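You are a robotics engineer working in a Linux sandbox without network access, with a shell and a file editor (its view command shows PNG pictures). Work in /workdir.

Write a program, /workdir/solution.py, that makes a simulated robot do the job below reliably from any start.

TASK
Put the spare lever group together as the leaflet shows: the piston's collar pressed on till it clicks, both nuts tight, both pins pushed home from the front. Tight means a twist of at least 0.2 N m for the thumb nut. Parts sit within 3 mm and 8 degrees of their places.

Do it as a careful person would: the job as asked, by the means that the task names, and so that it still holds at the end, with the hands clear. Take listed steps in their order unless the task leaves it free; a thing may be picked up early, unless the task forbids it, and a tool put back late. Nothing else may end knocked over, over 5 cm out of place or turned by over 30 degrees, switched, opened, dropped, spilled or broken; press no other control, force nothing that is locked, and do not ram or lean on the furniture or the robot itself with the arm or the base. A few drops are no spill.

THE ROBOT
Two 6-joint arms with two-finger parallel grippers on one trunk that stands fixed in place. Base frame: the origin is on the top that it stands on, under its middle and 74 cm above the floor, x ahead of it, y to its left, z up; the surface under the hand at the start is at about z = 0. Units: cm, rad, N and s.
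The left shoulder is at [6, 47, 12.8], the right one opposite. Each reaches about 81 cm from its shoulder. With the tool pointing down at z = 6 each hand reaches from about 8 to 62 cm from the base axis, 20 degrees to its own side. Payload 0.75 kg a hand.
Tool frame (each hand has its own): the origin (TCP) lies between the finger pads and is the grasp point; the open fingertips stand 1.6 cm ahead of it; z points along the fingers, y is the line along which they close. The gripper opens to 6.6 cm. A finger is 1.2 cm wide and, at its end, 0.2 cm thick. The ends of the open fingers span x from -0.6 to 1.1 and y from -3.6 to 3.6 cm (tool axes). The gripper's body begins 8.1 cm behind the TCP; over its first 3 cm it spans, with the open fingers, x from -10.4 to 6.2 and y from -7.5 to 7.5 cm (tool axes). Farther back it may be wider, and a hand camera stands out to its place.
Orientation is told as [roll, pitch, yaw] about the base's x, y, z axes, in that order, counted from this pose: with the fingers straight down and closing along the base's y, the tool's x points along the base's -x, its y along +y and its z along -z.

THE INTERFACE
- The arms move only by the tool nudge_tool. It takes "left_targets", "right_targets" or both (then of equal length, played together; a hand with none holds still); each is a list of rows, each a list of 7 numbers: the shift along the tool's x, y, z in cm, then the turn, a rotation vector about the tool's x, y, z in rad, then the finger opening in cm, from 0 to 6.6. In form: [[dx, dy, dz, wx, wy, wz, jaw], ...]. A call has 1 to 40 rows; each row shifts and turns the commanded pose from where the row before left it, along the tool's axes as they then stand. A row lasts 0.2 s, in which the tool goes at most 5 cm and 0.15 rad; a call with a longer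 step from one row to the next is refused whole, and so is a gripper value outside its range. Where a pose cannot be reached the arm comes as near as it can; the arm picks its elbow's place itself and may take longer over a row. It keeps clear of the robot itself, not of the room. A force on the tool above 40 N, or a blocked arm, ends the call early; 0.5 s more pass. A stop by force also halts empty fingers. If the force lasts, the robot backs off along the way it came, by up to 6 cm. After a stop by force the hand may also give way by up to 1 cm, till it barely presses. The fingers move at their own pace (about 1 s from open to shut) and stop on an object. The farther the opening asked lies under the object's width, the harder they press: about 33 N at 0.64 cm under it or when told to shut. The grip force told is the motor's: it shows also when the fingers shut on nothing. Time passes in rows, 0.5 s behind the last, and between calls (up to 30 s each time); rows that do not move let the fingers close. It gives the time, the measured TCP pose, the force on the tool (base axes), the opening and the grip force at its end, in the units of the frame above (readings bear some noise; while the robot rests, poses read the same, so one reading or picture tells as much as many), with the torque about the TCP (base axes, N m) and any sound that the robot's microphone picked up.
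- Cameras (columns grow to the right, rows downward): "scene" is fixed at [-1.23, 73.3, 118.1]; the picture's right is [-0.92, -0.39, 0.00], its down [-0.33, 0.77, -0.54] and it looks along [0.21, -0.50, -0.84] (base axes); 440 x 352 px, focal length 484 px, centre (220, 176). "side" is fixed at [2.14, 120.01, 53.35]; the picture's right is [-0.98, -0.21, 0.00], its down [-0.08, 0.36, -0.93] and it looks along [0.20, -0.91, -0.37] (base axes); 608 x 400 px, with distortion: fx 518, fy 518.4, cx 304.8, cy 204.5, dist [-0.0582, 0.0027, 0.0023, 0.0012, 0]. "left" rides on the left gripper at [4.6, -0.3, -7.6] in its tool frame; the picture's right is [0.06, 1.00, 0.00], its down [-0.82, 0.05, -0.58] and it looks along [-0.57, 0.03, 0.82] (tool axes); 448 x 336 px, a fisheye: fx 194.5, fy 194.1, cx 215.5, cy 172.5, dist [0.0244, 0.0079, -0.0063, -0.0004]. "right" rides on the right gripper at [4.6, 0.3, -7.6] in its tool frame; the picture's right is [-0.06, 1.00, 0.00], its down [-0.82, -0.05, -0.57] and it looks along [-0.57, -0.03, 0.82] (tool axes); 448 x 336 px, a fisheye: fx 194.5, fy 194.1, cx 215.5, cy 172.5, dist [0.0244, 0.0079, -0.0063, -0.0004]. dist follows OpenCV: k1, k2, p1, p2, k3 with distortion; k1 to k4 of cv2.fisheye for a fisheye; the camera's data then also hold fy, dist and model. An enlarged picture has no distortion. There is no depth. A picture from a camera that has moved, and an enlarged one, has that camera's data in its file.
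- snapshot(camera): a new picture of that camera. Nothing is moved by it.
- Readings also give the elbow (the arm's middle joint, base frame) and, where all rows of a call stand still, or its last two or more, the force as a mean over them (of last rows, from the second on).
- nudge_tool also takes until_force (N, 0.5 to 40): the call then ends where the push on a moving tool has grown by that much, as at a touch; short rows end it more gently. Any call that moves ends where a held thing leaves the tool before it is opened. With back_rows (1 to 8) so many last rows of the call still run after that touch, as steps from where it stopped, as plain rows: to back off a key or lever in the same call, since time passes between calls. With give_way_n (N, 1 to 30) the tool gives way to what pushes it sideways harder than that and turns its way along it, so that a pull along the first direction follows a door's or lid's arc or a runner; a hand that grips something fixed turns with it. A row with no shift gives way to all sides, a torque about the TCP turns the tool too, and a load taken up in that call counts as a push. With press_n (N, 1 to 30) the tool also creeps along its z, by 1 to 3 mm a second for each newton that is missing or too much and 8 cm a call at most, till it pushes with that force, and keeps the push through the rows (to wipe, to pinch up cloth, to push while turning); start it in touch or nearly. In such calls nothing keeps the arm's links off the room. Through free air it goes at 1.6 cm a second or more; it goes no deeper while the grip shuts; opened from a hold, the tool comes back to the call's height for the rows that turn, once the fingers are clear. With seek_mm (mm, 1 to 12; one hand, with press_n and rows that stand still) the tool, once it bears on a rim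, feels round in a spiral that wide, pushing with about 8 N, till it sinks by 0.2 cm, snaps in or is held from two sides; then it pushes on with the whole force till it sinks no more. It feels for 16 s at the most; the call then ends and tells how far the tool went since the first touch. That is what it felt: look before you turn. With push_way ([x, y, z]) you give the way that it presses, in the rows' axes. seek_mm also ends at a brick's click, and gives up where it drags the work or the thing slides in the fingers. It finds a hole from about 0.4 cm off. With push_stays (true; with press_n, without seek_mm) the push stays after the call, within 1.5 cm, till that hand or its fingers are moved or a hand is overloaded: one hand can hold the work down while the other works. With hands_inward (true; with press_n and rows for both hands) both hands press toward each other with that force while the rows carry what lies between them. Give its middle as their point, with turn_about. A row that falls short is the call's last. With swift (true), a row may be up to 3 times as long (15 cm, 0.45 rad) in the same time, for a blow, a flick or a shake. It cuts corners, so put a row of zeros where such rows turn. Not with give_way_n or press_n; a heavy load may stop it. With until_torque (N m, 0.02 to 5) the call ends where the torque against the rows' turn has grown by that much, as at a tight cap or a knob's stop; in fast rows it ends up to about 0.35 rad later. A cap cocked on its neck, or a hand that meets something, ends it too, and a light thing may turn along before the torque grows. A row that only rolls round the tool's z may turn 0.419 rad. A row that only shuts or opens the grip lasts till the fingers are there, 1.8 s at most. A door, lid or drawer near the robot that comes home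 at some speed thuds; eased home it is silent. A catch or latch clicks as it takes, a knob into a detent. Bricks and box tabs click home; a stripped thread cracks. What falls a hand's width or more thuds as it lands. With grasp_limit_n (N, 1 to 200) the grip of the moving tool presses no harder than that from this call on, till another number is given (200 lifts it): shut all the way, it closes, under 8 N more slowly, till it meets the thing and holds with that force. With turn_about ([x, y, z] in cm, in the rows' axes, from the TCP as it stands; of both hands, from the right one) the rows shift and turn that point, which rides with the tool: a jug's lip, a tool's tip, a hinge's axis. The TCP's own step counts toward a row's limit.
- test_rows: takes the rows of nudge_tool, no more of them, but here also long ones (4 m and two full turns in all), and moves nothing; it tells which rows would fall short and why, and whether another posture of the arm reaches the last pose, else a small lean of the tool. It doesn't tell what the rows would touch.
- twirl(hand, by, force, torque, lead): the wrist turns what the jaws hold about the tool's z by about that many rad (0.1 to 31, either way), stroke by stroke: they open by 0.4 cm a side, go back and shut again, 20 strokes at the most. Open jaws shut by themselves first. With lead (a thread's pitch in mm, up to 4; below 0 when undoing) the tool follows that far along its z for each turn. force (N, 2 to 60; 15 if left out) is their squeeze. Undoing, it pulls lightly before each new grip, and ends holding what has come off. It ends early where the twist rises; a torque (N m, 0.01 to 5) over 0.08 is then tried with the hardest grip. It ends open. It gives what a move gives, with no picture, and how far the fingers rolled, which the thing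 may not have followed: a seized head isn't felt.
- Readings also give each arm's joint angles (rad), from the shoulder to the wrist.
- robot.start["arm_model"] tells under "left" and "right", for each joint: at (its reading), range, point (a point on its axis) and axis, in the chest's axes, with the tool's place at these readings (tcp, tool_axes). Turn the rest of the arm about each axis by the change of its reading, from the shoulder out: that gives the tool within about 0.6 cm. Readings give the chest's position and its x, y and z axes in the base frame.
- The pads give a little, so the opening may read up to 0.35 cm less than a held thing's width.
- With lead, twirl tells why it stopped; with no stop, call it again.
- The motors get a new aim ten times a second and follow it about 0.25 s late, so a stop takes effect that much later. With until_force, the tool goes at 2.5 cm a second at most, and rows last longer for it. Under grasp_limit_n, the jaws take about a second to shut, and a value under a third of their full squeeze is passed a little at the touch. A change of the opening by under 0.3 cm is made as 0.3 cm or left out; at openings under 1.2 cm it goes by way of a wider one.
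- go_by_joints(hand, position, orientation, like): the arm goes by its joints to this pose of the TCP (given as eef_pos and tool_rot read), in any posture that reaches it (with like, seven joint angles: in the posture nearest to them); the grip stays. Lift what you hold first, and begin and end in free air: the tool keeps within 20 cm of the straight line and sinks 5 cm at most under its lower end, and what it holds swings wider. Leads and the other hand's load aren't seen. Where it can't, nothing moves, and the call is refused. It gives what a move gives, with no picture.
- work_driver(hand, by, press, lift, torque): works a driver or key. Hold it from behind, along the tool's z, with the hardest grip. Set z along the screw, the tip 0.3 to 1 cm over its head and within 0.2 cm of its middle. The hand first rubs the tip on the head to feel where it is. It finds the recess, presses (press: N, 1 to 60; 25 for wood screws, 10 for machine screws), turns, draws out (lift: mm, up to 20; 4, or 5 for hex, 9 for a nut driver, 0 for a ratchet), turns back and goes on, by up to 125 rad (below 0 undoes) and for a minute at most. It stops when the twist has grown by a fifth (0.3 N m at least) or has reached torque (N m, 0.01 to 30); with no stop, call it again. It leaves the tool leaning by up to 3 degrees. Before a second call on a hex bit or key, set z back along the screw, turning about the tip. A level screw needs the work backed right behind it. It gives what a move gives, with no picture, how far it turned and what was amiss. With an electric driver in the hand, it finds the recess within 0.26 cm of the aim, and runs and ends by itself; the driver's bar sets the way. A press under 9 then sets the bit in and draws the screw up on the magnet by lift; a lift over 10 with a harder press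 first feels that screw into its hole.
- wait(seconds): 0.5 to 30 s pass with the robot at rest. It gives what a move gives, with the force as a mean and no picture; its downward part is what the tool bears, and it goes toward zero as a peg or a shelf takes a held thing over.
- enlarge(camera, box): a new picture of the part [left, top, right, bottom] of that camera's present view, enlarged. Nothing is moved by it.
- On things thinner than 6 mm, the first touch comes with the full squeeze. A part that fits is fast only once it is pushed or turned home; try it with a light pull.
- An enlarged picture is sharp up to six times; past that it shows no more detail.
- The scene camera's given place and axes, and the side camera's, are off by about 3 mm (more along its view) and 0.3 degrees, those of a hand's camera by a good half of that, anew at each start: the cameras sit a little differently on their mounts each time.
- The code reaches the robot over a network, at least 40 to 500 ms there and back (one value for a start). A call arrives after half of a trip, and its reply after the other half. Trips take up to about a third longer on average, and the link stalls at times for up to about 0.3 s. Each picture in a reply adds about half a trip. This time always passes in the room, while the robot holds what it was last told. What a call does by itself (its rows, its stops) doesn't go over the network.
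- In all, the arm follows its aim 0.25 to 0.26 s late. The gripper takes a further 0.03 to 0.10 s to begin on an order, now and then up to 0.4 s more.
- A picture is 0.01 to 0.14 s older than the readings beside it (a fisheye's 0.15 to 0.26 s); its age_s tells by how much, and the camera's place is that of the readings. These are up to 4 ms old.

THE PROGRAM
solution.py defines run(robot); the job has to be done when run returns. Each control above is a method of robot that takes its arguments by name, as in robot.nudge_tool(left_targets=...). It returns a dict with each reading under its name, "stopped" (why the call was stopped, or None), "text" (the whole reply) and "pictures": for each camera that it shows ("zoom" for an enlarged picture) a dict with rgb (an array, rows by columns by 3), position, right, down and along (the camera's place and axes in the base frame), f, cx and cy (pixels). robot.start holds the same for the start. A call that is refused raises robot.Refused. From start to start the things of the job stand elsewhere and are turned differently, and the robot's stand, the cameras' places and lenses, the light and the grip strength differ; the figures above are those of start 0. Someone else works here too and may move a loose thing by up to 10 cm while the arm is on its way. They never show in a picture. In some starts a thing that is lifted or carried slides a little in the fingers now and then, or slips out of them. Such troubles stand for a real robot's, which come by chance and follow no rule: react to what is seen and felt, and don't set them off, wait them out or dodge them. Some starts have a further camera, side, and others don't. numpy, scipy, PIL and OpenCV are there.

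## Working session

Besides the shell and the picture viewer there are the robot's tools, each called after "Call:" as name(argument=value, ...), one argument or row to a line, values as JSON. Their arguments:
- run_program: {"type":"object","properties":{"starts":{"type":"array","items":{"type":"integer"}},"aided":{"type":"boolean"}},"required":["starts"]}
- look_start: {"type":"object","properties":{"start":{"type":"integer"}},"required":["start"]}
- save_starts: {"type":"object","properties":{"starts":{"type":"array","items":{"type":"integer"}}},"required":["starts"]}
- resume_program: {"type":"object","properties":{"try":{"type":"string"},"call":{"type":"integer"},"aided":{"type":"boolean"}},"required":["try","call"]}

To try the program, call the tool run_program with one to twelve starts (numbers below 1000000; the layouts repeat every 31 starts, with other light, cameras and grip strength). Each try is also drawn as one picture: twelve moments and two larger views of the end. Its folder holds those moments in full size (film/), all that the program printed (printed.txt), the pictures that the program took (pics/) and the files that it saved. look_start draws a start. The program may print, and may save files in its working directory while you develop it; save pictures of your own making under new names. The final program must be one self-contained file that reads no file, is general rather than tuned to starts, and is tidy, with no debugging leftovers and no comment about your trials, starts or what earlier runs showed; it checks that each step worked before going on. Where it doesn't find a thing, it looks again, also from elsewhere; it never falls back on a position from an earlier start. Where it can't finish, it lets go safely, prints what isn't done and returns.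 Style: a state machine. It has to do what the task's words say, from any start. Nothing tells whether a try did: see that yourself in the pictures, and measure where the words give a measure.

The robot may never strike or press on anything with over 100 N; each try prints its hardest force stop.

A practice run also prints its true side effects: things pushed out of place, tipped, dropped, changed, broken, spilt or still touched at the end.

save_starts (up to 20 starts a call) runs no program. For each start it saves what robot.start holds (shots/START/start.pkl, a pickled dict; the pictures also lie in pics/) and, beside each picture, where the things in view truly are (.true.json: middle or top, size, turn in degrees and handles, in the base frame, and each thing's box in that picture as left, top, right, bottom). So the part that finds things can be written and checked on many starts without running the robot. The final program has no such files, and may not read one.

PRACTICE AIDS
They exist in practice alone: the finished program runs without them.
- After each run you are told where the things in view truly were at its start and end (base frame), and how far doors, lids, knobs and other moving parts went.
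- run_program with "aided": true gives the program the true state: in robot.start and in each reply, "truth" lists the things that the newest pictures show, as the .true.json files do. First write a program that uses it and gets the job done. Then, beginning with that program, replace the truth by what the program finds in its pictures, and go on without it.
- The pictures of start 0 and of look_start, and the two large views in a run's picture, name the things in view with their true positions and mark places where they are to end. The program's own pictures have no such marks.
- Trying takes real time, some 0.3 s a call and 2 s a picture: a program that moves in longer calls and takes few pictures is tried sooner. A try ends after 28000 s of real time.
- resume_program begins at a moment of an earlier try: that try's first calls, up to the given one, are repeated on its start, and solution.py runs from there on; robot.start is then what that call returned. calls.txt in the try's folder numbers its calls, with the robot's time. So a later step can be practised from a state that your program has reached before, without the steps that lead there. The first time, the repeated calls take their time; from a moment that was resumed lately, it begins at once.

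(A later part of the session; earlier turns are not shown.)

```bash
cd /workdir; cat src/f_arms.py src/g_plan.py src/i_cell.py
```

```text
# ---------------------------------------------------------------- the arms

UPPER_ARM, ELBOW_SET, FOREARM, HAND = 30.585, 0.1961, 30.0, 19.97
JOINT_LOW = np.array([-2.9, -1.6, ELBOW_SET + 0.3, -2.9, 0.3, -2.93])
JOINT_HIGH = np.array([2.9, 1.15, 2.98, 2.9, 2.13, 2.93])


def arm_frames(shoulder, q):
    """The tool's pose for these joint angles, with a point on each joint's axis and that axis."""
    waist = rot_z(q[0])
    forearm = waist @ rot_y(q[1] + q[2])
    elbow = shoulder + waist @ rot_y(q[1] + ELBOW_SET)[:, 2] * UPPER_ARM
    wrist = elbow + forearm[:, 2] * FOREARM
    rolled = forearm @ rot_z(q[3])
    R = rolled @ rot_y(q[4]) @ rot_z(q[5])
    return (frame(R, wrist + R[:, 2] * HAND), [shoulder, shoulder, elbow, wrist, wrist, wrist],
            [UP, waist[:, 1], waist[:, 1], forearm[:, 2], rolled[:, 1], R[:, 2]])


def arm_angles(shoulder, pose):
    """The joint angles for a pose, with the elbow up and the wrist bent forward; out of reach, the arm is straight."""
    x, y, z = pose[:3, 3] - pose[:3, 2] * HAND - shoulder
    c = (x * x + y * y + z * z - UPPER_ARM ** 2 - FOREARM ** 2) / (2 * UPPER_ARM * FOREARM)
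    bend = math.acos(min(1.0, max(-1.0, c)))
    waist = math.atan2(y, x)
    rise = math.atan2(math.hypot(x, y), z) - math.atan2(FOREARM * math.sin(bend), UPPER_ARM + FOREARM * math.cos(bend))
    N = (rot_z(waist) @ rot_y(rise + bend)).T @ pose[:3, :3]
    return np.array([waist, rise - ELBOW_SET, bend + ELBOW_SET, math.atan2(N[1, 2], N[0, 2]),
                     math.acos(min(1.0, max(-1.0, N[2, 2]))), math.atan2(N[2, 1], -N[2, 0])])


class Arm:
    """An arm whose joints stand off their readings by `offsets`, and trail their aims by the friction `band`."""

    USUAL_BAND = np.radians([0.1, 0.7, 0.4, 0.15, 0.3, 0.06])
    CREEP_S = 25.0

    def __init__(self, name, start, belief):
        self.name, self.belief = name, belief
        self.shoulder = np.round(start["chest position"], 1) + start["arm_model"][name]["point"][1]
        self.offsets, self.slot = np.zeros(6), belief.enrol(self)
        belief.restart(self, np.diag([0.02, 0.015, 0.02, 0.045, 0.035, 0.035]) ** 2)
        self.band, self.side, self.time = self.USUAL_BAND.copy(), np.zeros(6), start["t"]
        self.jaw, self.held = JAW_MAX, None
        self.read(start)
        self.camera = Camera(belief, name, start["pictures"][name], self)
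        self.fingers = Node(belief, np.eye(4), spread(0.03, 0.03, 0.004, 0.004), self)

    def read(self, reply):
        roll, pitch, yaw = reply[self.name + "_tool_rot"]
        self.read_pose(frame(rot_z(yaw) @ rot_y(pitch) @ rot_x(roll) @ DOWNWARD, reply[self.name + "_eef_pos"]))
        self.width = reply[self.name + "_width"]
        self.force = np.array(reply.get(self.name + "_mean force", reply[self.name + "_wrist_force"]))
        self.moment = np.array(reply[self.name + "_moment"])
        self.side *= math.exp((self.time - reply["t"]) / self.CREEP_S)
        self.time = reply["t"]

    def read_pose(self, pose):
        self.reading = arm_angles(self.shoulder, pose)

    @property
    def q(self):
        return self.reading + self.offsets

    def pose_at(self, q):
        return arm_frames(self.shoulder, q)[0]

    def world(self):
        return self.pose_at(self.q)

    def slopes(self, point):
        slopes = np.zeros((6, len(self.belief.cov)))
        _, points, axes = arm_frames(self.shoulder, self.q)
        slopes[:, self.slot] = np.vstack([np.cross(axes, point - np.array(points)).T, np.transpose(axes)])
        return slopes

    def correct(self, step):
        self.offsets = self.offsets + step

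    def reach(self, pose, slack=0.0):
        """The joint angles for a true pose, or None if they would come near a limit."""
        q = arm_angles(self.shoulder, pose)
        reading = q - self.offsets
        fine = (reading > JOINT_LOW - slack).all() and (reading < JOINT_HIGH + slack).all()
        return q if fine and q[2] > ELBOW_SET + 0.01 else None

    def outline_at(self, q, width):
        """Points on the fingers, on the rest of the hand and along the arm's middle line, in the base frame."""
        pose, points, _ = arm_frames(self.shoulder, q)
        links = np.vstack([np.linspace(points[1], points[2], 7)[4:], np.linspace(points[2], points[3], 9)])
        return carry(pose, finger_points(width)), carry(pose, PALM_SKIN), links

    def solids(self):
        pose, points, _ = arm_frames(self.shoulder, self.q)
        solids = posed(pose, PALM + [block(-2.9, 2.5, -6.1, 6.1, -7.7, 1.6)])
        for a, b in ((points[1], points[2]), (points[2], points[3])):
            solids.append(column(5.0, -4.0, norm(b - a) + 3.0, at=frame(turn_onto(UP, unit(b - a)), a)))
        return solids

    def rows_through(self, postures, speed):
        """Rows along straight lines in joint space, with each joint's aim led by its friction; and the last lead."""
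        side, here = self.side, self.reading
        aims = [self.pose_at(here + side * self.band)]
        for q in postures:
            change = q - self.offsets - here
            side = np.clip(side + change / np.radians(0.06), -1, 1)
            for count in itertools.count(1):
                t = np.arange(1, count + 1) / count
                t = t if count < 4 or len(postures) > 4 else t - 0.1 * np.sin(2 * math.pi * t)
                leg = [self.pose_at(here + change * s + side * self.band) for s in t]
                steps = [gap(a, b) for a, b in zip(aims[-1:] + leg, leg)]
                if all(norm(s[:3]) < max(speed, 2.5 * (i == 0)) and norm(s[3:]) < 0.14 for i, s in enumerate(steps)) \
                        or count > 400:
                    break
            aims, here = aims + leg, here + change
        steps = [inv(a) @ b for a, b in zip(aims, aims[1:])]
        return [[*map(float, s[:3, 3]), *map(float, rotvec(s[:3, :3]))] for s in steps], side

    def learn_friction(self, goal, change, side):
        """After a short move in free air: a joint that turned round and fell short has more friction than thought."""
        turned = (self.side * side < -0.3) & (np.abs(change) > np.radians(0.25))
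        if np.abs(change).max() < 0.15:
            short = (goal - self.q) * side / np.maximum(np.abs(side - self.side), 1)
            self.band = np.clip(self.band + 0.3 * turned * short, 0.2 * self.USUAL_BAND, 2.0 * self.USUAL_BAND)


# ---------------------------------------------------------------- grips

class Grip:
    """The tool's pose in a part's frame, the part's width there, and how much this grip is to be avoided."""

    def __init__(self, pose, width, cost):
        self.pose, self.width, self.cost = pose, width, cost


def pinch(point, width, lean, azimuth=0.0, depth=0.0, cost=0.0, at=np.eye(4)):
    """A grip from above, leaning about the line along which the fingers close; their ends go `depth` past `point`."""
    R = rot_z(azimuth) @ DOWNWARD @ rot_y(math.radians(lean))
    return Grip(at @ frame(R, point + R @ (depth * UP - PINCH)), width, cost)


def grips_for(kind):
    def upright(z, width, leans=(0, 8, -8, 16, -16, 24, -24, 32, -32, -40), x=0.0, y=0.0, cost=0.0, depth=0.0, **more):
        return [pinch((x, y, z + (0 if depth else 0.45 * abs(math.sin(math.radians(lean))))), width, lean, depth=depth,
                      cost=cost + (lean / 30) ** 2, **more) for lean in leans]

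    if kind is LINER:
        return upright(6.25, 6.0, depth=1.1)
    if kind is PISTON:
        return upright(11.2, 0.8) + [g for a in range(12) for g in upright(9.6, 1.6, azimuth=a * math.pi / 12, cost=0.6)]
    if kind in (SEAL, SPACER):
        return upright(0.25, 2 * kind.high[0])
    if kind is COLLAR:
        return upright(0.7, 2.7)
    if kind is NUT:
        return upright(0.7, 2.6)
    if kind is COVER:
        return [g for y in np.arange(-3.5, 3.6, 0.5) for g in upright(
            0.25, 5.8, range(-45, 36, 5), y=y, azimuth=math.pi / 2, cost=(y / 2) ** 2)]
    if kind is LEVER:
        return [g for a in (0, math.pi) for g in upright(-0.3, 1.68, x=1.7, azimuth=a)]
    return [pinch((0, 0, 0.95), 1.38, sign * lean, depth=0.35, cost=((lean - 50) / 40) ** 2, at=frame(rot_x(math.pi)))
            for lean in (75, 65, 55, 45, 30, 15) for sign in (1, -1)]


def turns_of(kind, count=24):
    """The turns about its z that leave a part as it is."""
    return [flat(0, 0, 0, a) for a in np.linspace(0, 2 * math.pi, kind.symmetry or count, endpoint=False)]


# ---------------------------------------------------------------- postures and ways

FINGER_ROOM = np.tile(np.minimum(0.25 * (PINCH[2] - FINGER_SKIN[:, 2]), 1.2) + 0.1, 2)
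LINK_RADIUS, FREE_AIR, TRAVEL_HEIGHT = 4.5, 1.8, 15.0
NO_LOAD = np.zeros((0, 3))


def posture_cost(q):
    """Low for postures far from the joints' limits, with the forearm little rolled."""
    near = np.minimum(q - JOINT_LOW, JOINT_HIGH - q) / (0.3, 0.2, 0.35, 0.3, 0.3, 0.4)
    return float((np.maximum(1 - near, 0) ** 2).sum() + 0.03 * q[5] ** 2 + 0.2 * q[3] ** 2)


def link_clearance(arm, links, room):
    away = np.linalg.norm(links[:, :2] - arm.shoulder[:2], axis=1) > 18
    return room.distance(links[away], 10.0).min() - LINK_RADIUS if away.any() else 5.0


def elbow_room(arm, q, width, room, own=None):
    """The least share of the room that each part of the hand would like; `own` is the thing between the fingers."""
    fingers, palm, links = arm.outline_at(q, width)
    shares = [(room.distance(fingers, 2.0) / FINGER_ROOM).min(), room.distance(palm, 3.0).min() / 2.5,
              link_clearance(arm, links, room) / 2.5]
    return min(shares + ([own.distance(palm, 1.5).min() / 1.0] if own else []))


def clearance(arm, q, width, room, load):
    fingers, palm, links = arm.outline_at(q, width)
    points = np.vstack([fingers[::3], palm, carry(arm.pose_at(q), load)])
    return min(room.distance(points).min(), link_clearance(arm, links, room) + 1.0)


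def leaned_into_reach(arm, tool, pivot):
    """The posture for a pose, with the hand leaning toward the shoulder about `pivot` if it has to."""
    axis = unit(np.cross(pivot - arm.shoulder, UP))
    for lean in np.radians(np.arange(0, 36, 1.5)):
        q = arm.reach(shift(*pivot) @ frame(rot(axis * lean)) @ shift(*-pivot) @ tool)
        if q is not None:
            return q
    return None


def way_out(arm, tool, back, width, room, load=NO_LOAD, rise=0.0):
    """Postures from a pose out into free air: straight by `back`, then up by `rise` at least. None if there is no way."""
    way = [arm.reach(shift(*back * t) @ tool, 0.06) for t in np.linspace(0, 1, int(norm(back) / 1.5) + 2)]
    if any(q is None for q in way):
        return None
    tool = shift(*back) @ tool
    hanging = carry(tool, np.vstack([load, PINCH]))
    pivot = np.r_[carry(tool, PINCH)[:2], hanging[:, 2].min()]
    for height in np.arange(1.5, 26, 1.5):
        q = leaned_into_reach(arm, shift(z=height) @ tool, pivot + UP * height)
        if q is None or elbow_room(arm, q, width, room) < 0.15:
            return None
        way.append(q)
        if height >= rise and clearance(arm, q, width, room, load) >= FREE_AIR:
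            return way
    return None


class Stand:
    """How an arm stands to hold a part at some pose: the part's turn, the way out from there, and the cost."""

    def __init__(self, turn, way, cost):
        self.turn, self.way, self.cost = turn, way, cost


def best_stand(arm, pose, kind, grip, back, width, room, loaded, limit=9.0, turns=None):
    """The best way to hold a part of this kind at `pose` with this grip, or None."""
    options = []
    for turn in turns or turns_of(kind):
        q = arm.reach(pose @ turn @ grip.pose)
        if q is not None and arm.reach(shift(*back) @ pose @ turn @ grip.pose) is not None:
            options.append((posture_cost(q), q, turn))
    own = Room(posed(pose, kind.solids), table=False)
    load = carry(inv(grip.pose), kind.points) if loaded else NO_LOAD
    rated = []
    for cost, q, turn in sorted(options, key=lambda o: o[0]):
        if cost < min([limit] + [r[0] + 0.3 for r in rated]):
            share = elbow_room(arm, q, width, room, own)
            if share > 0.25:
                rated.append((cost + 4 * max(0.0, 1 - share) ** 2, turn))
    for cost, turn in sorted(rated, key=lambda r: r[0])[:4]:
        way = cost < limit and way_out(arm, pose @ turn @ grip.pose, back, width, room, load)
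        if way:
            return Stand(turn, way, cost)
    return None


def lowest(arm, q, load):
    return carry(arm.pose_at(q), np.vstack([load, PINCH]))[:, 2].min()


def raised(arm, q, load, height):
    """The posture with the arm swung up about the shoulder till all that hangs is above `height`."""
    q = q.copy()
    while lowest(arm, q, load) < height and q[1] > JOINT_LOW[1] + 0.3:
        q[1] -= 0.03
        q[4] = min(q[4] + 0.03, max(q[4], JOINT_HIGH[4] - 0.05))
        if q[1] + q[2] > 2.2:
            q[2] -= 0.03
            q[4] = min(q[4] + 0.03, JOINT_HIGH[4] - 0.05)
    return q


def free_way(arm, postures, width, room, load):
    """Whether straight lines in joint space through these postures keep clear, by more away from the ends."""
    ends = [arm.pose_at(q)[:3, 3] for q in (postures[0], postures[-1])]
    spare = [min(FREE_AIR, clearance(arm, q, width, room, load)) - 0.4 for q in (postures[0], postures[-1])]
    for a, b in zip(postures, postures[1:]):
        count = int(np.abs((b - a) * (55, 55, 40, 20, 20, 12)).max() / 2.0) + 1
        for t in np.arange(1, count + 1) / count:
            q = a + (b - a) * t
            here = arm.pose_at(q)[:3, 3]
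            wanted = min([3.0] + [s + 0.2 * norm(here - end) for s, end in zip(spare, ends)])
            if clearance(arm, q, width, room, load) < wanted:
                return False
    return True


def route(arm, goal, width, room, load):
    """Postures that take the arm from where it is to `goal`, over the top of what stands on the table."""
    start = arm.q
    near = norm(arm.pose_at(start)[:3, 3] - arm.pose_at(goal)[:3, 3]) < 7
    options = [[]] if near else []
    options += [[raised(arm, q, load, TRAVEL_HEIGHT + more) for q in (start, goal)] for more in (0, 4, 8, 13)]
    for pull in (0.3, 0.6):
        for more in (4, 10):
            high = [raised(arm, q, load, TRAVEL_HEIGHT + more) for q in (start, goal)]
            drawn = [raised(arm, q + (0, -pull, pull, 0, 0, 0), load, TRAVEL_HEIGHT + more) for q in high]
            options.append([high[0], *np.clip(drawn, JOINT_LOW, JOINT_HIGH), high[1]])
    for stops in options:
        if free_way(arm, [start, *stops, goal], width, room, load):
            postures = [start, *stops, goal]
            return [b for a, b in zip(postures, postures[1:]) if np.abs(b - a).max() > 1e-6]
    return None


# ---------------------------------------------------------------- the robot and its table

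class Trouble(Exception):
    """A step did not go as meant."""


class Cell:
    """The robot with what is known of the things before it: moving, looking and gripping."""

    def __init__(self, robot):
        self.robot, self.belief = robot, Belief()
        self.arms = [Arm(name, robot.start, self.belief) for name in ("left", "right")]
        self.fixed_cameras = [Camera(self.belief, name, data) for name, data in robot.start["pictures"].items()
                              if name not in ("left", "right")]
        self.things, self.clutter, self.heard = [], None, ""

    def add(self, kind, pose, cov, holder=None):
        self.things.append(Thing(self.belief, kind, pose, cov, holder))
        return self.things[-1]

    def other(self, arm):
        return self.arms[arm is self.arms[0]]

    def room(self, arm, without=(), alone=False):
        """All that the arm has to keep clear of; `alone` takes the other arm to be out of the way."""
        solids = [column(4.7, 0, 6), column(3.3, 6, 24)]
        for each in self.arms:
            base = shift(*each.shoulder[:2])
            solids += [column(10.5, 0, 0.9, at=base), column(6.5, 0, 8, at=base), column(5, 8, 18, at=base)]
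        solids += [s for t in self.things if not (t in without or t.lost or t is arm.held) for s in t.solids()]
        return Room(solids + ([] if alone else self.other(arm).solids()), self.clutter)

    # moving

    def note(self, reply):
        for arm in self.arms:
            arm.read(reply)
        self.heard += " ".join(line for line in reply["text"].lower().splitlines() if "sound" in line or "heard" in line)
        return reply

    def play(self, arm, rows, **options):
        for first in range(0, len(rows), 40):
            reply = self.note(self.robot.nudge_tool(
                **{arm.name + "_targets": [row + [arm.jaw] for row in rows[first:first + 40]]}, **options))
            if reply["stopped"]:
                arm.side = np.zeros(6)
                raise Trouble(f"the {arm.name} arm stopped: {reply['stopped']}")

    def drive(self, arm, postures, speed, free=True):
        """Move through postures at `speed` cm a row."""
        before = arm.q
        rows, side = arm.rows_through(postures, speed)
        self.play(arm, rows + [[0.0] * 6])
        if free and len(postures) == 1:
            arm.learn_friction(postures[-1], postures[-1] - before, side)
        arm.side = side
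        self.belief.loosen(arm, np.eye(6) * 1e-6 * min(1.0, np.abs(arm.q - before).max() / 0.5 + 0.01))

    def load_of(self, arm):
        return carry(arm.held.pose, arm.held.kind.points) if arm.held else NO_LOAD

    def travel(self, arm, goal):
        """Go to a posture in free air."""
        postures = route(arm, goal, max(arm.width, arm.jaw), self.room(arm), self.load_of(arm))
        if postures is None:
            raise Trouble(f"no free way for the {arm.name} arm")
        if len(postures) > 1:
            self.drive(arm, postures[:-1], 3.2)
        if postures:
            self.drive(arm, postures[-1:], 2.5)

    def miss(self, arm, goal, point, way):
        """How far `point` (in the tool's frame) is off its goal across and along `way`, and the turn that is left."""
        here = arm.world()
        off = carry(goal, point) - carry(here, point)
        return norm(off - way * (off @ way)), float(off @ way), norm(gap(here, goal)[3:])

    def settle(self, arm, goal, point=PINCH, way=-UP, tolerance=0.06, tries=5):
        """Correct the tool's pose till `point` is where it should be."""
        q = arm.reach(goal, 0.1)
        if q is None:
            raise Trouble(f"out of the {arm.name} arm's reach")
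        for _ in range(tries):
            across, along, turn = self.miss(arm, goal, point, way)
            if across < tolerance and abs(along) < 1.5 * tolerance and turn < 0.15 * tolerance:
                break
            self.drive(arm, [q], 0.6)

    def ease(self, arm, goal, step, point=PINCH, stall=0.8):
        """Go straight to a pose in corrected steps; gives up when the shortfalls add up to `stall`, and tells what is left."""
        start = arm.world()
        line = carry(goal, point) - carry(start, point)
        way, count = unit(line), max(1, int(math.ceil(norm(line) / step - 0.2)))
        first, last = start @ shift(*point), goal @ shift(*point)
        lag, done = 0.0, 0
        while done < count + 3:
            done += 1
            pose = blend(first, last, min(1.0, done / count)) @ shift(*-np.array(point))
            q = arm.reach(pose, 0.1)
            if q is None:
                raise Trouble(f"out of the {arm.name} arm's reach")
            self.drive(arm, [q], step / 2, free=False)
            short = self.miss(arm, pose, point, way)[1]
            lag = lag + short if short > 0.12 else 0.0
            if lag > stall or done >= count and short < 0.12:
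                break
        return self.miss(arm, goal, point, way)[1]

    def set_jaw(self, arm, width, rows=1, **options):
        arm.jaw = float(np.clip(width, 0, JAW_MAX))
        self.play(arm, [[0.0] * 6] * rows, **options)

    # looking

    def picture(self, camera, points=None, least=60):
        """A new picture; enlarged round these points, if there are any."""
        if points is None:
            picture = Picture(self.robot.snapshot(camera=camera.name)["pictures"][camera.name])
        else:
            lens = camera.lens
            uv = lens.project(carry(inv(camera.world()), points))
            low, high = uv.min(0) - 8, uv.max(0) + 8
            grow = np.maximum(least - (high - low), 0) / 2
            limits = ((lens.centre - (130, 170), lens.centre + (130, 110)) if lens.lens == "fisheye"
                      else ((0, 0), (lens.width, lens.height)))
            low = np.clip(low - grow, np.maximum(limits[0], 0), np.subtract(limits[1], least))
            high = np.clip(high + grow, low + least, limits[1])
            reply = self.robot.enlarge(camera=camera.name, box=[int(v) for v in (*low, *high)])
            picture = Picture(reply["pictures"]["zoom"])
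        if camera.holder:
            camera.holder.read_pose(picture.pose @ inv(camera.told))
        return picture

    def blockers(self, camera, thing):
        """What may hide a part of this thing from the camera, in the camera's axes."""
        back = inv(camera.world())
        found = []
        if camera.holder:
            found.append((inv(camera.pose), finger_body(camera.holder.width)))
        aim = carry(back, thing.middle())
        for other in self.things:
            spot = carry(back, other.middle())
            apart = math.acos(np.clip(unit(aim) @ unit(spot), -1, 1))
            sizes = sum(math.asin(min(1.0, t.kind.radius / norm(p))) for t, p in ((thing, aim), (other, spot)))
            if other is not thing and not other.lost and apart < sizes + 0.05:
                found.append((back @ other.world(), other.kind.body))
        return found

    def measure(self, picture, camera, thing, least=0.42):
        """Fit a thing to the picture near where it is believed to be, and learn from that; None if it isn't there."""
        expected = self.belief.expect(camera, thing)
        fit = locate(picture, thing.kind.body, *expected[:2], self.blockers(camera, thing))
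        if fit is None or fit.count < 20 or fit.score < least:
            return None
        off = gap(expected[0], fit.pose)
        if off @ np.linalg.solve(expected[1], off) > 40:
            return None
        self.belief.learn(expected, fit)
        return fit

    def measure_fingers(self, arm):
        """Learn how the camera sits on the hand from where it sees the fingertips."""
        tips = carry(arm.world(), [(x, y * (arm.width / 2 + 1.5), z) for x, z in ((-1.5, 0), (1.5, 1.6)) for y in (1, -1)])
        picture = self.picture(arm.camera, tips)
        expected = self.belief.expect(arm.camera, arm.fingers)
        fit = locate(picture, finger_body(arm.width), *expected[:2])
        if fit and fit.score > 0.55:
            self.belief.learn(expected, fit)
```

```bash
cd /workdir; cat dev/tools.py dev/lay.py dev/kin0.py dev/expl.py dev/mont.py; ls runs runs/*| head -60; ls shots/0 shots/0/pics
```

```text
import sys,pickle,time,glob,json
sys.path.insert(0,'/workdir/dev')
for _f in ['src/a_geom.py','src/b_shapes.py','src/d_vision.py','dev/models_p.py']: exec(open('/workdir/'+_f).read())
from mont import mont
np.set_printoptions(suppress=True,linewidth=200,precision=3)
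def overlay(pic,items,blockers=(),s=2,col=(0,255,255)):
    im=cv2.resize(pic.rgb,None,fx=s,fy=s,interpolation=cv2.INTER_CUBIC)
    for body,pose in items:
        p,t,_=edge_samples(pic,body,pose,blockers,4,3000)
        uv,n,_=project_edges(pic,pose,p,t)
        if len(uv)==0: continue
        _,_,sure=match_edges(pic,uv,n,1.0)
        for (u,v),k in zip((uv+.5)*s-.5,sure): cv2.circle(im,(int(round(u*16)),int(round(v*16))),16,col if k>0.4 else (255,0,255),-1,cv2.LINE_AA,4)
    return im
def camspread(pose,sp,sr):
    A=np.eye(6); A[:3,3:]=-skew(pose[:3,3])
    return A@np.diag([sp**2]*3+[sr**2]*3)@A.T
def calib(fn,P,free,views,sigmas=(3,2,1.5,1,1,1),prior=0.3,verbose=True):
    """views: list of [pic,pose,spread,blockers]; joint GN over shape params and poses"""
    P=dict(P); P0=dict(P)
    for sigma in sigmas:
      for rep in range(2):
        body=fn(P); bodies=[fn({**P,k:P[k]+1e-3}) for k in free]
        S=np.eye(len(free))/prior**2; g=np.array([P0[k]-P[k] for k in free])/prior**2; store=[]
        for v in views:
            pic,pose,spread,bl=v[:4]
            p,t,own=edge_samples(pic,body,pose,bl,3,3000)
            uv,n,_=project_edges(pic,pose,p,t); off,w,sure=match_edges(pic,uv,n,sigma)
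            J=edge_slopes(pic,pose,p,n); K=np.zeros((len(p),len(free))); eye=inv(pose)[:3,3]
            step=max(0.05,3*max(norm(pose[:3,3]),6.0)/pic.f[0])
            from scipy.spatial import cKDTree
            for si in set(own):
                m=own==si; a,_=body[si].edges(eye,step); idx=cKDTree(a).query(p[m])[1]
                for j,b2 in enumerate(bodies):
                    b,_=b2[si].edges(eye,step)
                    if b.shape==a.shape: K[m,j]=((b[idx]-a[idx])/1e-3@pose[:3,:3].T*J[m,:3]).sum(1)
            w=w/(1+sigma**2); A=np.linalg.inv(J.T@(J*w[:,None])+np.linalg.inv(spread)); Bm=J.T@(K*w[:,None]); b=J.T@(w*off)
            S+=K.T@(K*w[:,None])-Bm.T@A@Bm; g+=K.T@(w*off)-Bm.T@A@b; store.append((A,Bm,b,sure.mean()))
        d=np.linalg.solve(S,g)*1.2
        for k,x in zip(free,d): P[k]+=x
        for v,(A,Bm,b,_) in zip(views,store): v[1]=nudged(v[1],A@(b*1.2-Bm@d))
    sd=np.sqrt(np.diag(np.linalg.inv(S)))
    if verbose: print('score',np.round([s[3] for s in store],2)); print(', '.join(f'{k}={P[k]:.3f}±{s:.3f}' for k,s in zip(free,sd)))
    return P
def truthpose(t): return flat(t['centre'][0],t['centre'][1],t['foot_top_z'][0],math.radians(t['yaw']))
import copy
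def placed(body,M):
    out=[]
    for s in body:
        s=copy.copy(s)
        if isinstance(s,Lathe): s.at=M@s.at
        else:
            s.corners=carry(M,s.corners); s.lines=[carry(M,l) for l in s.lines]; s.holes=[(carry(M,c),M[:3,:3]@a,r) for c,a,r in s.holes]
            n=s.planes[:,:3]@M[:3,:3].T; s.planes=np.c_[n,s.planes[:,3]-n@M[:3,3]]
        out.append(s)
    return out
def loadlog(run):
    d=glob.glob(f'/workdir/runs/{run}*')[0]; L=pickle.load(open(d+'/log.pkl','rb'))
    return L,{t:Picture(r['pictures']['zoom']) for n,t,k,r,c in L if n=='enlarge'}
from tools import *
import kin0 as K
def layout(i):
    W={}
    for f in glob.glob(f'/workdir/shots/{i}/pics/*.true.json'):
        for t in json.load(open(f))['things']:
            W.setdefault(t['name'],{})[tuple(t['centre'])]=t
    return {k:list(v.values()) for k,v in W.items()}
if __name__=='__main__':
  def slack(h,p):
    w=np.array(p)+[0,0,19.97]-K.SH[h]; return math.sqrt(max(60.3**2-w[2]**2,0))-math.hypot(w[0],w[1])
  names=set()
  for i in range(31):
    W=layout(i); names|=set(W)
    H=truthpose(W['spare group head'][0])@shift(-4)
    s=f"{i:2d} bore {H[0,3]:5.1f} {H[1,3]:5.1f} yaw {math.degrees(yaw_of(H)):5.0f} "
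    for h in K.SH:
        s+=f"| {h[0]} bore24 {slack(h,carry(H,[0,0,24])):5.1f} bore17 {slack(h,carry(H,[0,0,17])):5.1f} st {slack(h,carry(H,[0,4.6,14])):5.1f} {slack(h,carry(H,[0,-4.6,14])):5.1f} "
    B=W.get('parts board',W['cylinder cover'])[0]
    s+=f"| B {B['centre'][0]:.0f} {B['centre'][1]:.0f} {B['yaw']:.0f} |"
    for n in ('cylinder liner','piston','piston seal','spacer ring','piston collar'):
        for t in W.get(n,[]): s+=' '+''.join(h[0] for h in K.SH if slack(h,t['centre'][:2]+[t['size'][2]+4])>0)+'.'
    print(s)
  print(names)
import numpy as np, time, pickle, math
from scipy.spatial.transform import Rotation as Rot
R0=np.diag([-1.,1.,-1.])
def rpy2R(r): return Rot.from_euler('xyz',r).as_matrix()@R0
def R2rpy(R): return Rot.from_matrix(R@R0).as_euler('xyz')
def rv(v): return Rot.from_rotvec(v).as_matrix()
def lg(R): return Rot.from_matrix(R).as_rotvec()
def Rz(a): c,s=math.cos(a),math.sin(a); return np.array([[c,-s,0],[s,c,0],[0,0,1.]])
def Ry(a): c,s=math.cos(a),math.sin(a); return np.array([[c,0,s],[0,1.,0],[-s,0,c]])
def Rx(a): c,s=math.cos(a),math.sin(a); return np.array([[1.,0,0],[0,c,-s],[0,s,c]])
def T(R=np.eye(3),p=(0,0,0)):
    M=np.eye(4); M[:3,:3]=R; M[:3,3]=p; return M
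def inv(M): return T(M[:3,:3].T,-M[:3,:3].T@M[:3,3])
SH={'left':np.array([6,47,12.8]),'right':np.array([6,-47,12.8])}
L1,L2,L3,A1=30.585,30.0,19.97,0.1961
LO=np.array([-3.054,-1.815,0.035,-3.054,-1.832,-3.054]); HI=np.array([3.054,1.221,3.106,3.054,2.199,3.054])
def qread(r,h):
    q=np.array(r[h+'_joint angles'])[[0,1,3,4,5,6]]
    return q*np.array([-1,1,1,-1,1,-1]) if h=='left' else q
def fk(h,q,full=False):
    B=Rz(q[0]); e=SH[h]+B@Ry(q[1]+A1)@[0,0,L1]; F=B@Ry(q[1]+q[2]); w=e+F@[0,0,L2]
    W=F@Rz(q[3]); R=W@Ry(q[4])@Rz(q[5]); M=T(R,w+R[:,2]*L3)
    if full: return M,[SH[h],SH[h],e,w,w,w],[np.array([0,0,1.]),B[:,1],B[:,1],F[:,2],W[:,1],R[:,2]]
    return M
def wrap(a): return (a+np.pi)%(2*np.pi)-np.pi
def ik(h,M,like=None):
    w=M[:3,3]-M[:3,2]*L3-SH[h]; q0=math.atan2(w[1],w[0]); r=math.hypot(w[0],w[1]); d=math.hypot(r,w[2])
    c=(d*d-L1*L1-L2*L2)/(2*L1*L2)
    if abs(c)>1: return None
    b=math.acos(c); a=math.atan2(r,w[2])-math.atan2(L2*math.sin(b),L1+L2*c)
    q1=a-A1; q2=b+A1
    N=(Rz(q0)@Ry(q1+q2)).T@M[:3,:3]
    q4=math.acos(np.clip(N[2,2],-1,1)); q3=math.atan2(N[1,2],N[0,2]); q5=math.atan2(N[2,1],-N[2,0])
    s=[np.array([q0,q1,q2,q3,q4,q5]),np.array([q0,q1,q2,wrap(q3+np.pi),-q4,wrap(q5+np.pi)])]
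    if like is not None: s.sort(key=lambda q:np.abs(q-like).sum())
    return s[0]
def ok(q,m=0.05): return q is not None and (q>LO+m).all() and (q<HI-m).all() and q[2]>0.35
def pose(r,h): return T(rpy2R(r[h+'_tool_rot']),r[h+'_eef_pos'])
def camT(p): 
    R=np.array([p['right'],p['down'],p['along']]).T; u,_,v=np.linalg.svd(R); return T(u@v,p['position'])
from PIL import Image
LOG=[]
class B:
    def __init__(s,robot):
        s.r=robot; s.last=robot.start; s.jaw={'left':6.6,'right':6.6}
        s.cmd={h:pose(s.last,h) for h in SH}; s.q={h:qread(s.last,h) for h in SH}
        s.mount={h:inv(pose(s.last,h))@camT(s.last['pictures'][h]) for h in SH}
        LOG.append(('start','',{},dict(robot.start),dict(s.cmd)))
        s.f=open('log.txt','w')
    def p(s,*a): print(*a,file=s.f,flush=True)
    def call(s,name,tag='',**k):
        r=getattr(s.r,name)(**k)
        if 'left_eef_pos' in r: s.last=r
        LOG.append((name,tag,k,dict(r),dict(s.cmd)))
        if r.get('stopped'): s.p(name,tag,'STOPPED',r['stopped'])
        return r
    def play(s,h,Ms,tag='',**k):
        for i in range(0,len(Ms),40):
            rows=[]
            for M in Ms[i:i+40]:
                D=inv(s.cmd[h])@M; rows.append([*map(float,D[:3,3]),*map(float,lg(D[:3,:3])),s.jaw[h]]); s.cmd[h]=M
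            r=s.call('nudge_tool',tag,**{h+'_targets':rows},**k)
        s.q[h]=ik(h,s.cmd[h],s.q[h])
        return r
    def line(s,h,M,tag='',step=2.5,**k):
        A=s.cmd[h]; w=lg(A[:3,:3].T@M[:3,:3]); d=M[:3,3]-A[:3,3]
        n=int(max(1,np.ceil(np.linalg.norm(d)/step),np.ceil(np.linalg.norm(w)/0.14)))
        return s.play(h,[T(A[:3,:3]@rv(w*i/n),A[:3,3]+d*i/n) for i in range(1,n+1)],tag,**k)
    def jmove(s,h,M,tag=''):
        q0=s.q[h]; q1=ik(h,M,q0); n=1
        while True:
            Ms=[fk(h,q0+(q1-q0)*i/n) for i in range(n+1)]; Ms[0]=s.cmd[h]
            Ds=[inv(a)@b for a,b in zip(Ms,Ms[1:])]
            if all(np.linalg.norm(D[:3,3])<3.5 and np.linalg.norm(lg(D[:3,:3]))<0.14 for D in Ds): break
            n+=1
        return s.play(h,Ms[1:],tag)
    def viewpose(s,h,P,az,el,dist,alpha=0.2,spin=0.):
        d=np.array([math.cos(az)*math.cos(el),math.sin(az)*math.cos(el),-math.sin(el)])
        R=Rz(az)@Ry(np.pi/2+el)@Rz(spin)@Ry(alpha)
        return T(R,np.array(P)-d*dist-R@s.mount[h][:3,3])
    def zoom(s,h,P,rad,tag):
        pic=s.r.start['pictures'][h]
        C=pose(s.last,h)@s.mount[h] if h in SH else camT(pic)
        q=(inv(C)@[*P,1])[:3]; d=np.linalg.norm(q)
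        th=np.arccos(q[2]/d)
        if h not in SH: th=np.tan(th)
        u=q[:2]/np.linalg.norm(q[:2])*th*pic['f']+[pic['cx'],pic['cy']]
        rr=rad/d*pic['f']; H,W=pic['rgb'].shape[:2]
        box=[int(max(0,u[0]-rr)),int(max(0,u[1]-rr)),int(min(W,u[0]+rr)),int(min(H,u[1]+rr))]
        try: r=s.call('enlarge',tag,camera=h,box=box)
        except s.r.Refused as e: s.p('refused',tag,e); return
        Image.fromarray(r['pictures']['zoom']['rgb']).save(tag+'.png')
        return r
    def wait(s,t=0.5): return s.call('wait',seconds=t)
def save(): pickle.dump(LOG,open('log.pkl','wb'))
import sys
from PIL import Image, ImageDraw
def mont(files,out,cols=3,size=560,rot=False):
    ims=[Image.open(f).convert('RGB') if isinstance(f,str) else Image.fromarray(f) for f in files]
    rows=(len(ims)+cols-1)//cols
    o=Image.new('RGB',(cols*size,rows*size))
    for i,im in enumerate(ims):
        s=size/max(im.size); im=im.resize((int(im.width*s),int(im.height*s)),Image.LANCZOS)
        if rot: im=im.rotate(180)
        ImageDraw.Draw(im).text((3,3),files[i].split('/')[-1] if isinstance(files[i],str) else str(i),fill=(255,255,0))
        o.paste(im,((i%cols)*size,(i//cols)*size))
    o.save(out)
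if __name__=='__main__':
    mont(sys.argv[4:],sys.argv[1],int(sys.argv[2]),abs(int(sys.argv[3])),int(sys.argv[3])<0)
runs:
003_start0
004_start16
005_start16
006_start10
007_start10
007_start16
007_start3
008_start16

runs/003_start0:
board_right.png
board_scene.png
calls.txt
film
film.png
head_side.png
leaf_left.png
leaf_left_a.png
leaf_left_b.png
leaf_left_c.png
leaf_left_d.png
leaf_scene.png
leaf_side.png
pics
printed.txt
solution.py

runs/004_start16:
b1.png
b2.png
b3.png
b4.png
calls.txt
film
film.png
h1.png
h2.png
h3.png
h4.png
log.pkl
pics
printed.txt
solution.py

runs/005_start16:
H01_0.png
H01_1.png
H01_2.png
H02_0.png
H02_1.png
H02_2.png
H03_0.png
H03_1.png
H03_2.png
H06_0.png
H06_1.png
H06_2.png
H08_0.png
H08_1.png
shots/0:
pics
start.pkl

shots/0/pics:
000_left.json
000_left.png
000_left.true.json
000_right.json
000_right.png
000_right.true.json
000_scene.json
000_scene.png
000_scene.true.json
000_side.json
000_side.png
000_side.true.json
```

View /workdir/start0/pics/000_scene.png

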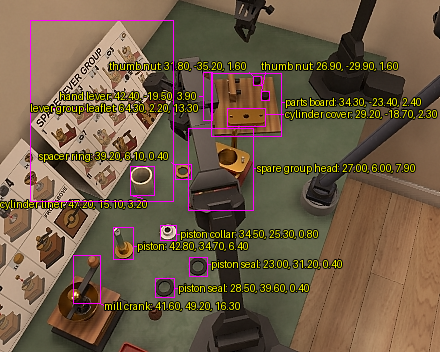

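```bash
cd /workdir; python3 dev/mont.py /tmp/m1.png 2 640 runs/003_start0/leaf_left_a.png runs/003_start0/leaf_left_b.png runs/003_start0/leaf_left_c.png runs/003_start0/leaf_left_d.png; python3 dev/mont.py /tmp/m2.png 4 400 runs/004_start16/b[1-4].png runs/004_start16/h[1-4].png; cat shots/0/pics/000_scene.true.json | head -c 1500; python3 - <<'E'
import pickle
s=pickle.load(open('/workdir/shots/0/start.pkl','rb'))
print(s.keys()); print(s['text'][:1500] if 'text' in s else None)
L=pickle.load(open('/workdir/runs/008_start16/log.pkl','rb'))
for n,t,k,r,c in L[1:3]: print(n,r.keys()); print(r['text'])
E
```

```text
{"time_s": 0.0, "things": [{"name": "spare group head", "centre": [27.0, 6.0, 7.9], "size": [21.2, 11.6, 15.8], "yaw": 89.0, "tilt": 0, "foot_top_z": [0.0, 15.8], "box": [188, 128, 253, 210]}, {"name": "cylinder liner", "centre": [47.2, 15.1, 3.2], "size": [6.0, 6.0, 6.4], "yaw": 58.0, "tilt": 0, "foot_top_z": [0.0, 6.4], "box": [130, 166, 154, 195]}, {"name": "piston", "centre": [42.8, 34.7, 6.4], "size": [4.7, 4.7, 12.8], "yaw": -104.0, "tilt": 0, "foot_top_z": [0.0, 12.8], "box": [113, 227, 133, 259]}, {"name": "piston seal", "centre": [23.0, 31.2, 0.4], "size": [4.8, 4.8, 0.8], "yaw": -112.0, "tilt": 0, "foot_top_z": [0.0, 0.8], "box": [189, 257, 207, 276]}, {"name": "piston seal", "centre": [28.5, 39.6, 0.4], "size": [4.8, 4.8, 0.8], "yaw": -136.0, "tilt": 0, "foot_top_z": [0.0, 0.8], "box": [155, 278, 174, 297]}, {"name": "spacer ring", "centre": [39.2, 6.1, 0.4], "size": [4.6, 4.6, 0.8], "yaw": 13.0, "tilt": 0, "foot_top_z": [0.0, 0.8], "box": [175, 164, 191, 179]}, {"name": "cylinder cover", "centre": [29.2, -18.7, 2.3], "size": [5.8, 11.6, 1.0], "yaw": -63.0, "tilt": 0, "foot_top_z": [1.8, 2.8], "box": [227, 108, 265, 126]}, {"name": "hand lever", "centre":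 [42.4, -19.5, 3.9], "size": [22.8, 2.2, 2.2], "yaw": -63.0, "tilt": 0, "foot_top_z": [2.8, 5.0], "box": [203, 72, 212, 120]}, {"name": "cross pin", "centre": [36.0, -26.0, 3.4], "size": [1.4, 1.4, 4.1], "yaw": -63.0, "tilt": 91, "foot_top_z": [2.6, 4.1]}, {"name": "cross pin", "centre": [38.2, -30.4, 3.4], "size":dict_keys(['stopped', 'text', 't', 'left_eef_pos', 'left_tool_rot', 'left_wrist_force', 'left_moment', 'left_width', 'left_finger_force', 'left_joint angles', 'left_elbow', 'right_eef_pos', 'right_tool_rot', 'right_wrist_force', 'right_moment', 'right_width', 'right_finger_force', 'right_joint angles', 'right_elbow', 'chest position', 'chest axes', 'pictures', 'arm_model'])
t: 0.0
left_eef_pos: [34.83, 6.87, 24.17]
left_tool_rot: [0.009, 0.007, -0.002]
left_wrist_force: [0.1, -0.4, 0.2]
left_moment: [0.01, 0.03, -0.03]
left_width: 6.59
left_finger_force: 0.1
left_joint angles: [0.948, 0.564, 0.0, 0.696, 0.002, 1.894, 0.944]
left_elbow: [18.3, 29.91, 35.01]
right_eef_pos: [32.29, -26.55, 29.37]
right_tool_rot: [-0.005, 0.007, 0.004]
right_wrist_force: [0.3, 0.0, 0.4]
right_moment: [0.02, 0.06, -0.05]
right_width: 6.59
right_finger_force: 0.1
right_joint angles: [0.66, -0.059, 0.0, 1.422, 0.002, 1.789, 0.656]
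right_elbow: [9.31, -44.5, 43.09]
chest position: [-0.01, -0.0, 12.8]
chest axes: [[1.0, 0.0, 0.0], [0.0, 1.0, 0.0], [0.0, 0.0, 1.0]]
nudge_tool dict_keys(['stopped', 'text', 't', 'left_eef_pos', 'left_tool_rot', 'left_wrist_force', 'left_moment', 'left_width', 'left_finger_force', 'left_joint angles', 'left_elbow', 'right_eef_pos', 'right_tool_rot', 'right_wrist_force', 'right_moment', 'right_width', 'right_finger_force', 'right_joint angles', 'right_elbow', "right joints allow a turn about the tool's z of", 'chest position', 'chest axes', 'pictures'])
t: 1.2
left_eef_pos: [28.95, 1.8, 24.14]
left_tool_rot: [0.012, 0.005, 0.0]
left_wrist_force: [-6.0, 11.0, -6.4]
left_moment: [-0.13, -0.02, -0.02]
left_width: 6.6
left_finger_force: 0.0
left_joint angles: [1.101, 0.665, 0.0, 0.515, 0.0, 1.974, 1.1]
left_elbow: [16.49, 26.3, 32.71]
right_eef_pos: [34.98, -20.25, 26.1]
right_tool_rot: [0.0, -0.003, 0.291]
right_wrist_force: [-5.7, -6.9, -5.3]
right_moment: [0.13, -0.18, -0.03]
right_width: 6.6
right_finger_force: 0.0
right_joint angles: [0.745, 0.127, 0.0, 1.3, -0.002, 1.712, 0.454]
right_elbow: [13.08, -40.39, 41.79]
right joints allow a turn about the tool's z of: [2.618, -3.491]
chest position: [0.02, -0.02, 12.81]
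chest axes: [[1.0, 0.0, 0.0], [0.0, 1.0, 0.0], [0.0, 0.0, 1.0]]
nudge_tool dict_keys(['stopped', 'text', 't', 'left_eef_pos', 'left_tool_rot', 'left_wrist_force', 'left_moment', 'left_width', 'left_finger_force', 'left_joint angles', 'left_elbow', 'right_eef_pos', 'right_tool_rot', 'right_wrist_force', 'right_moment', 'right_width', 'right_finger_force', 'right_joint angles', 'right_elbow', "left joints allow a turn about the tool's z of", 'chest position', 'chest axes', 'pictures'])
t: 3.1
left_eef_pos: [29.92, 14.67, 25.02]
left_tool_rot: [0.005, 0.009, -0.298]
left_wrist_force: [5.6, -8.9, 4.4]
left_moment: [0.18, 0.02, 0.0]
left_width: 6.6
left_finger_force: 0.1
left_joint angles: [0.932, 0.159, 0.0, 1.293, 0.002, 1.7, 0.634]
left_elbow: [12.31, 38.51, 41.51]
right_eef_pos: [35.0, -20.2, 26.13]
right_tool_rot: [0.0, -0.003, 0.293]
right_wrist_force: [-5.1, -5.1, -5.4]
right_moment: [0.12, -0.11, -0.01]
right_width: 6.6
right_finger_force: 0.1
right_joint angles: [0.747, 0.129, 0.0, 1.297, -0.002, 1.712, 0.454]
right_elbow: [13.2, -40.38, 41.81]
left joints allow a turn about the tool's z of: [3.665, -2.269]
chest position: [0.02, -0.02, 12.81]
chest axes: [[1.0, 0.0, 0.0], [0.0, 1.0, 0.0], [0.0, 0.0, 1.0]]
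```

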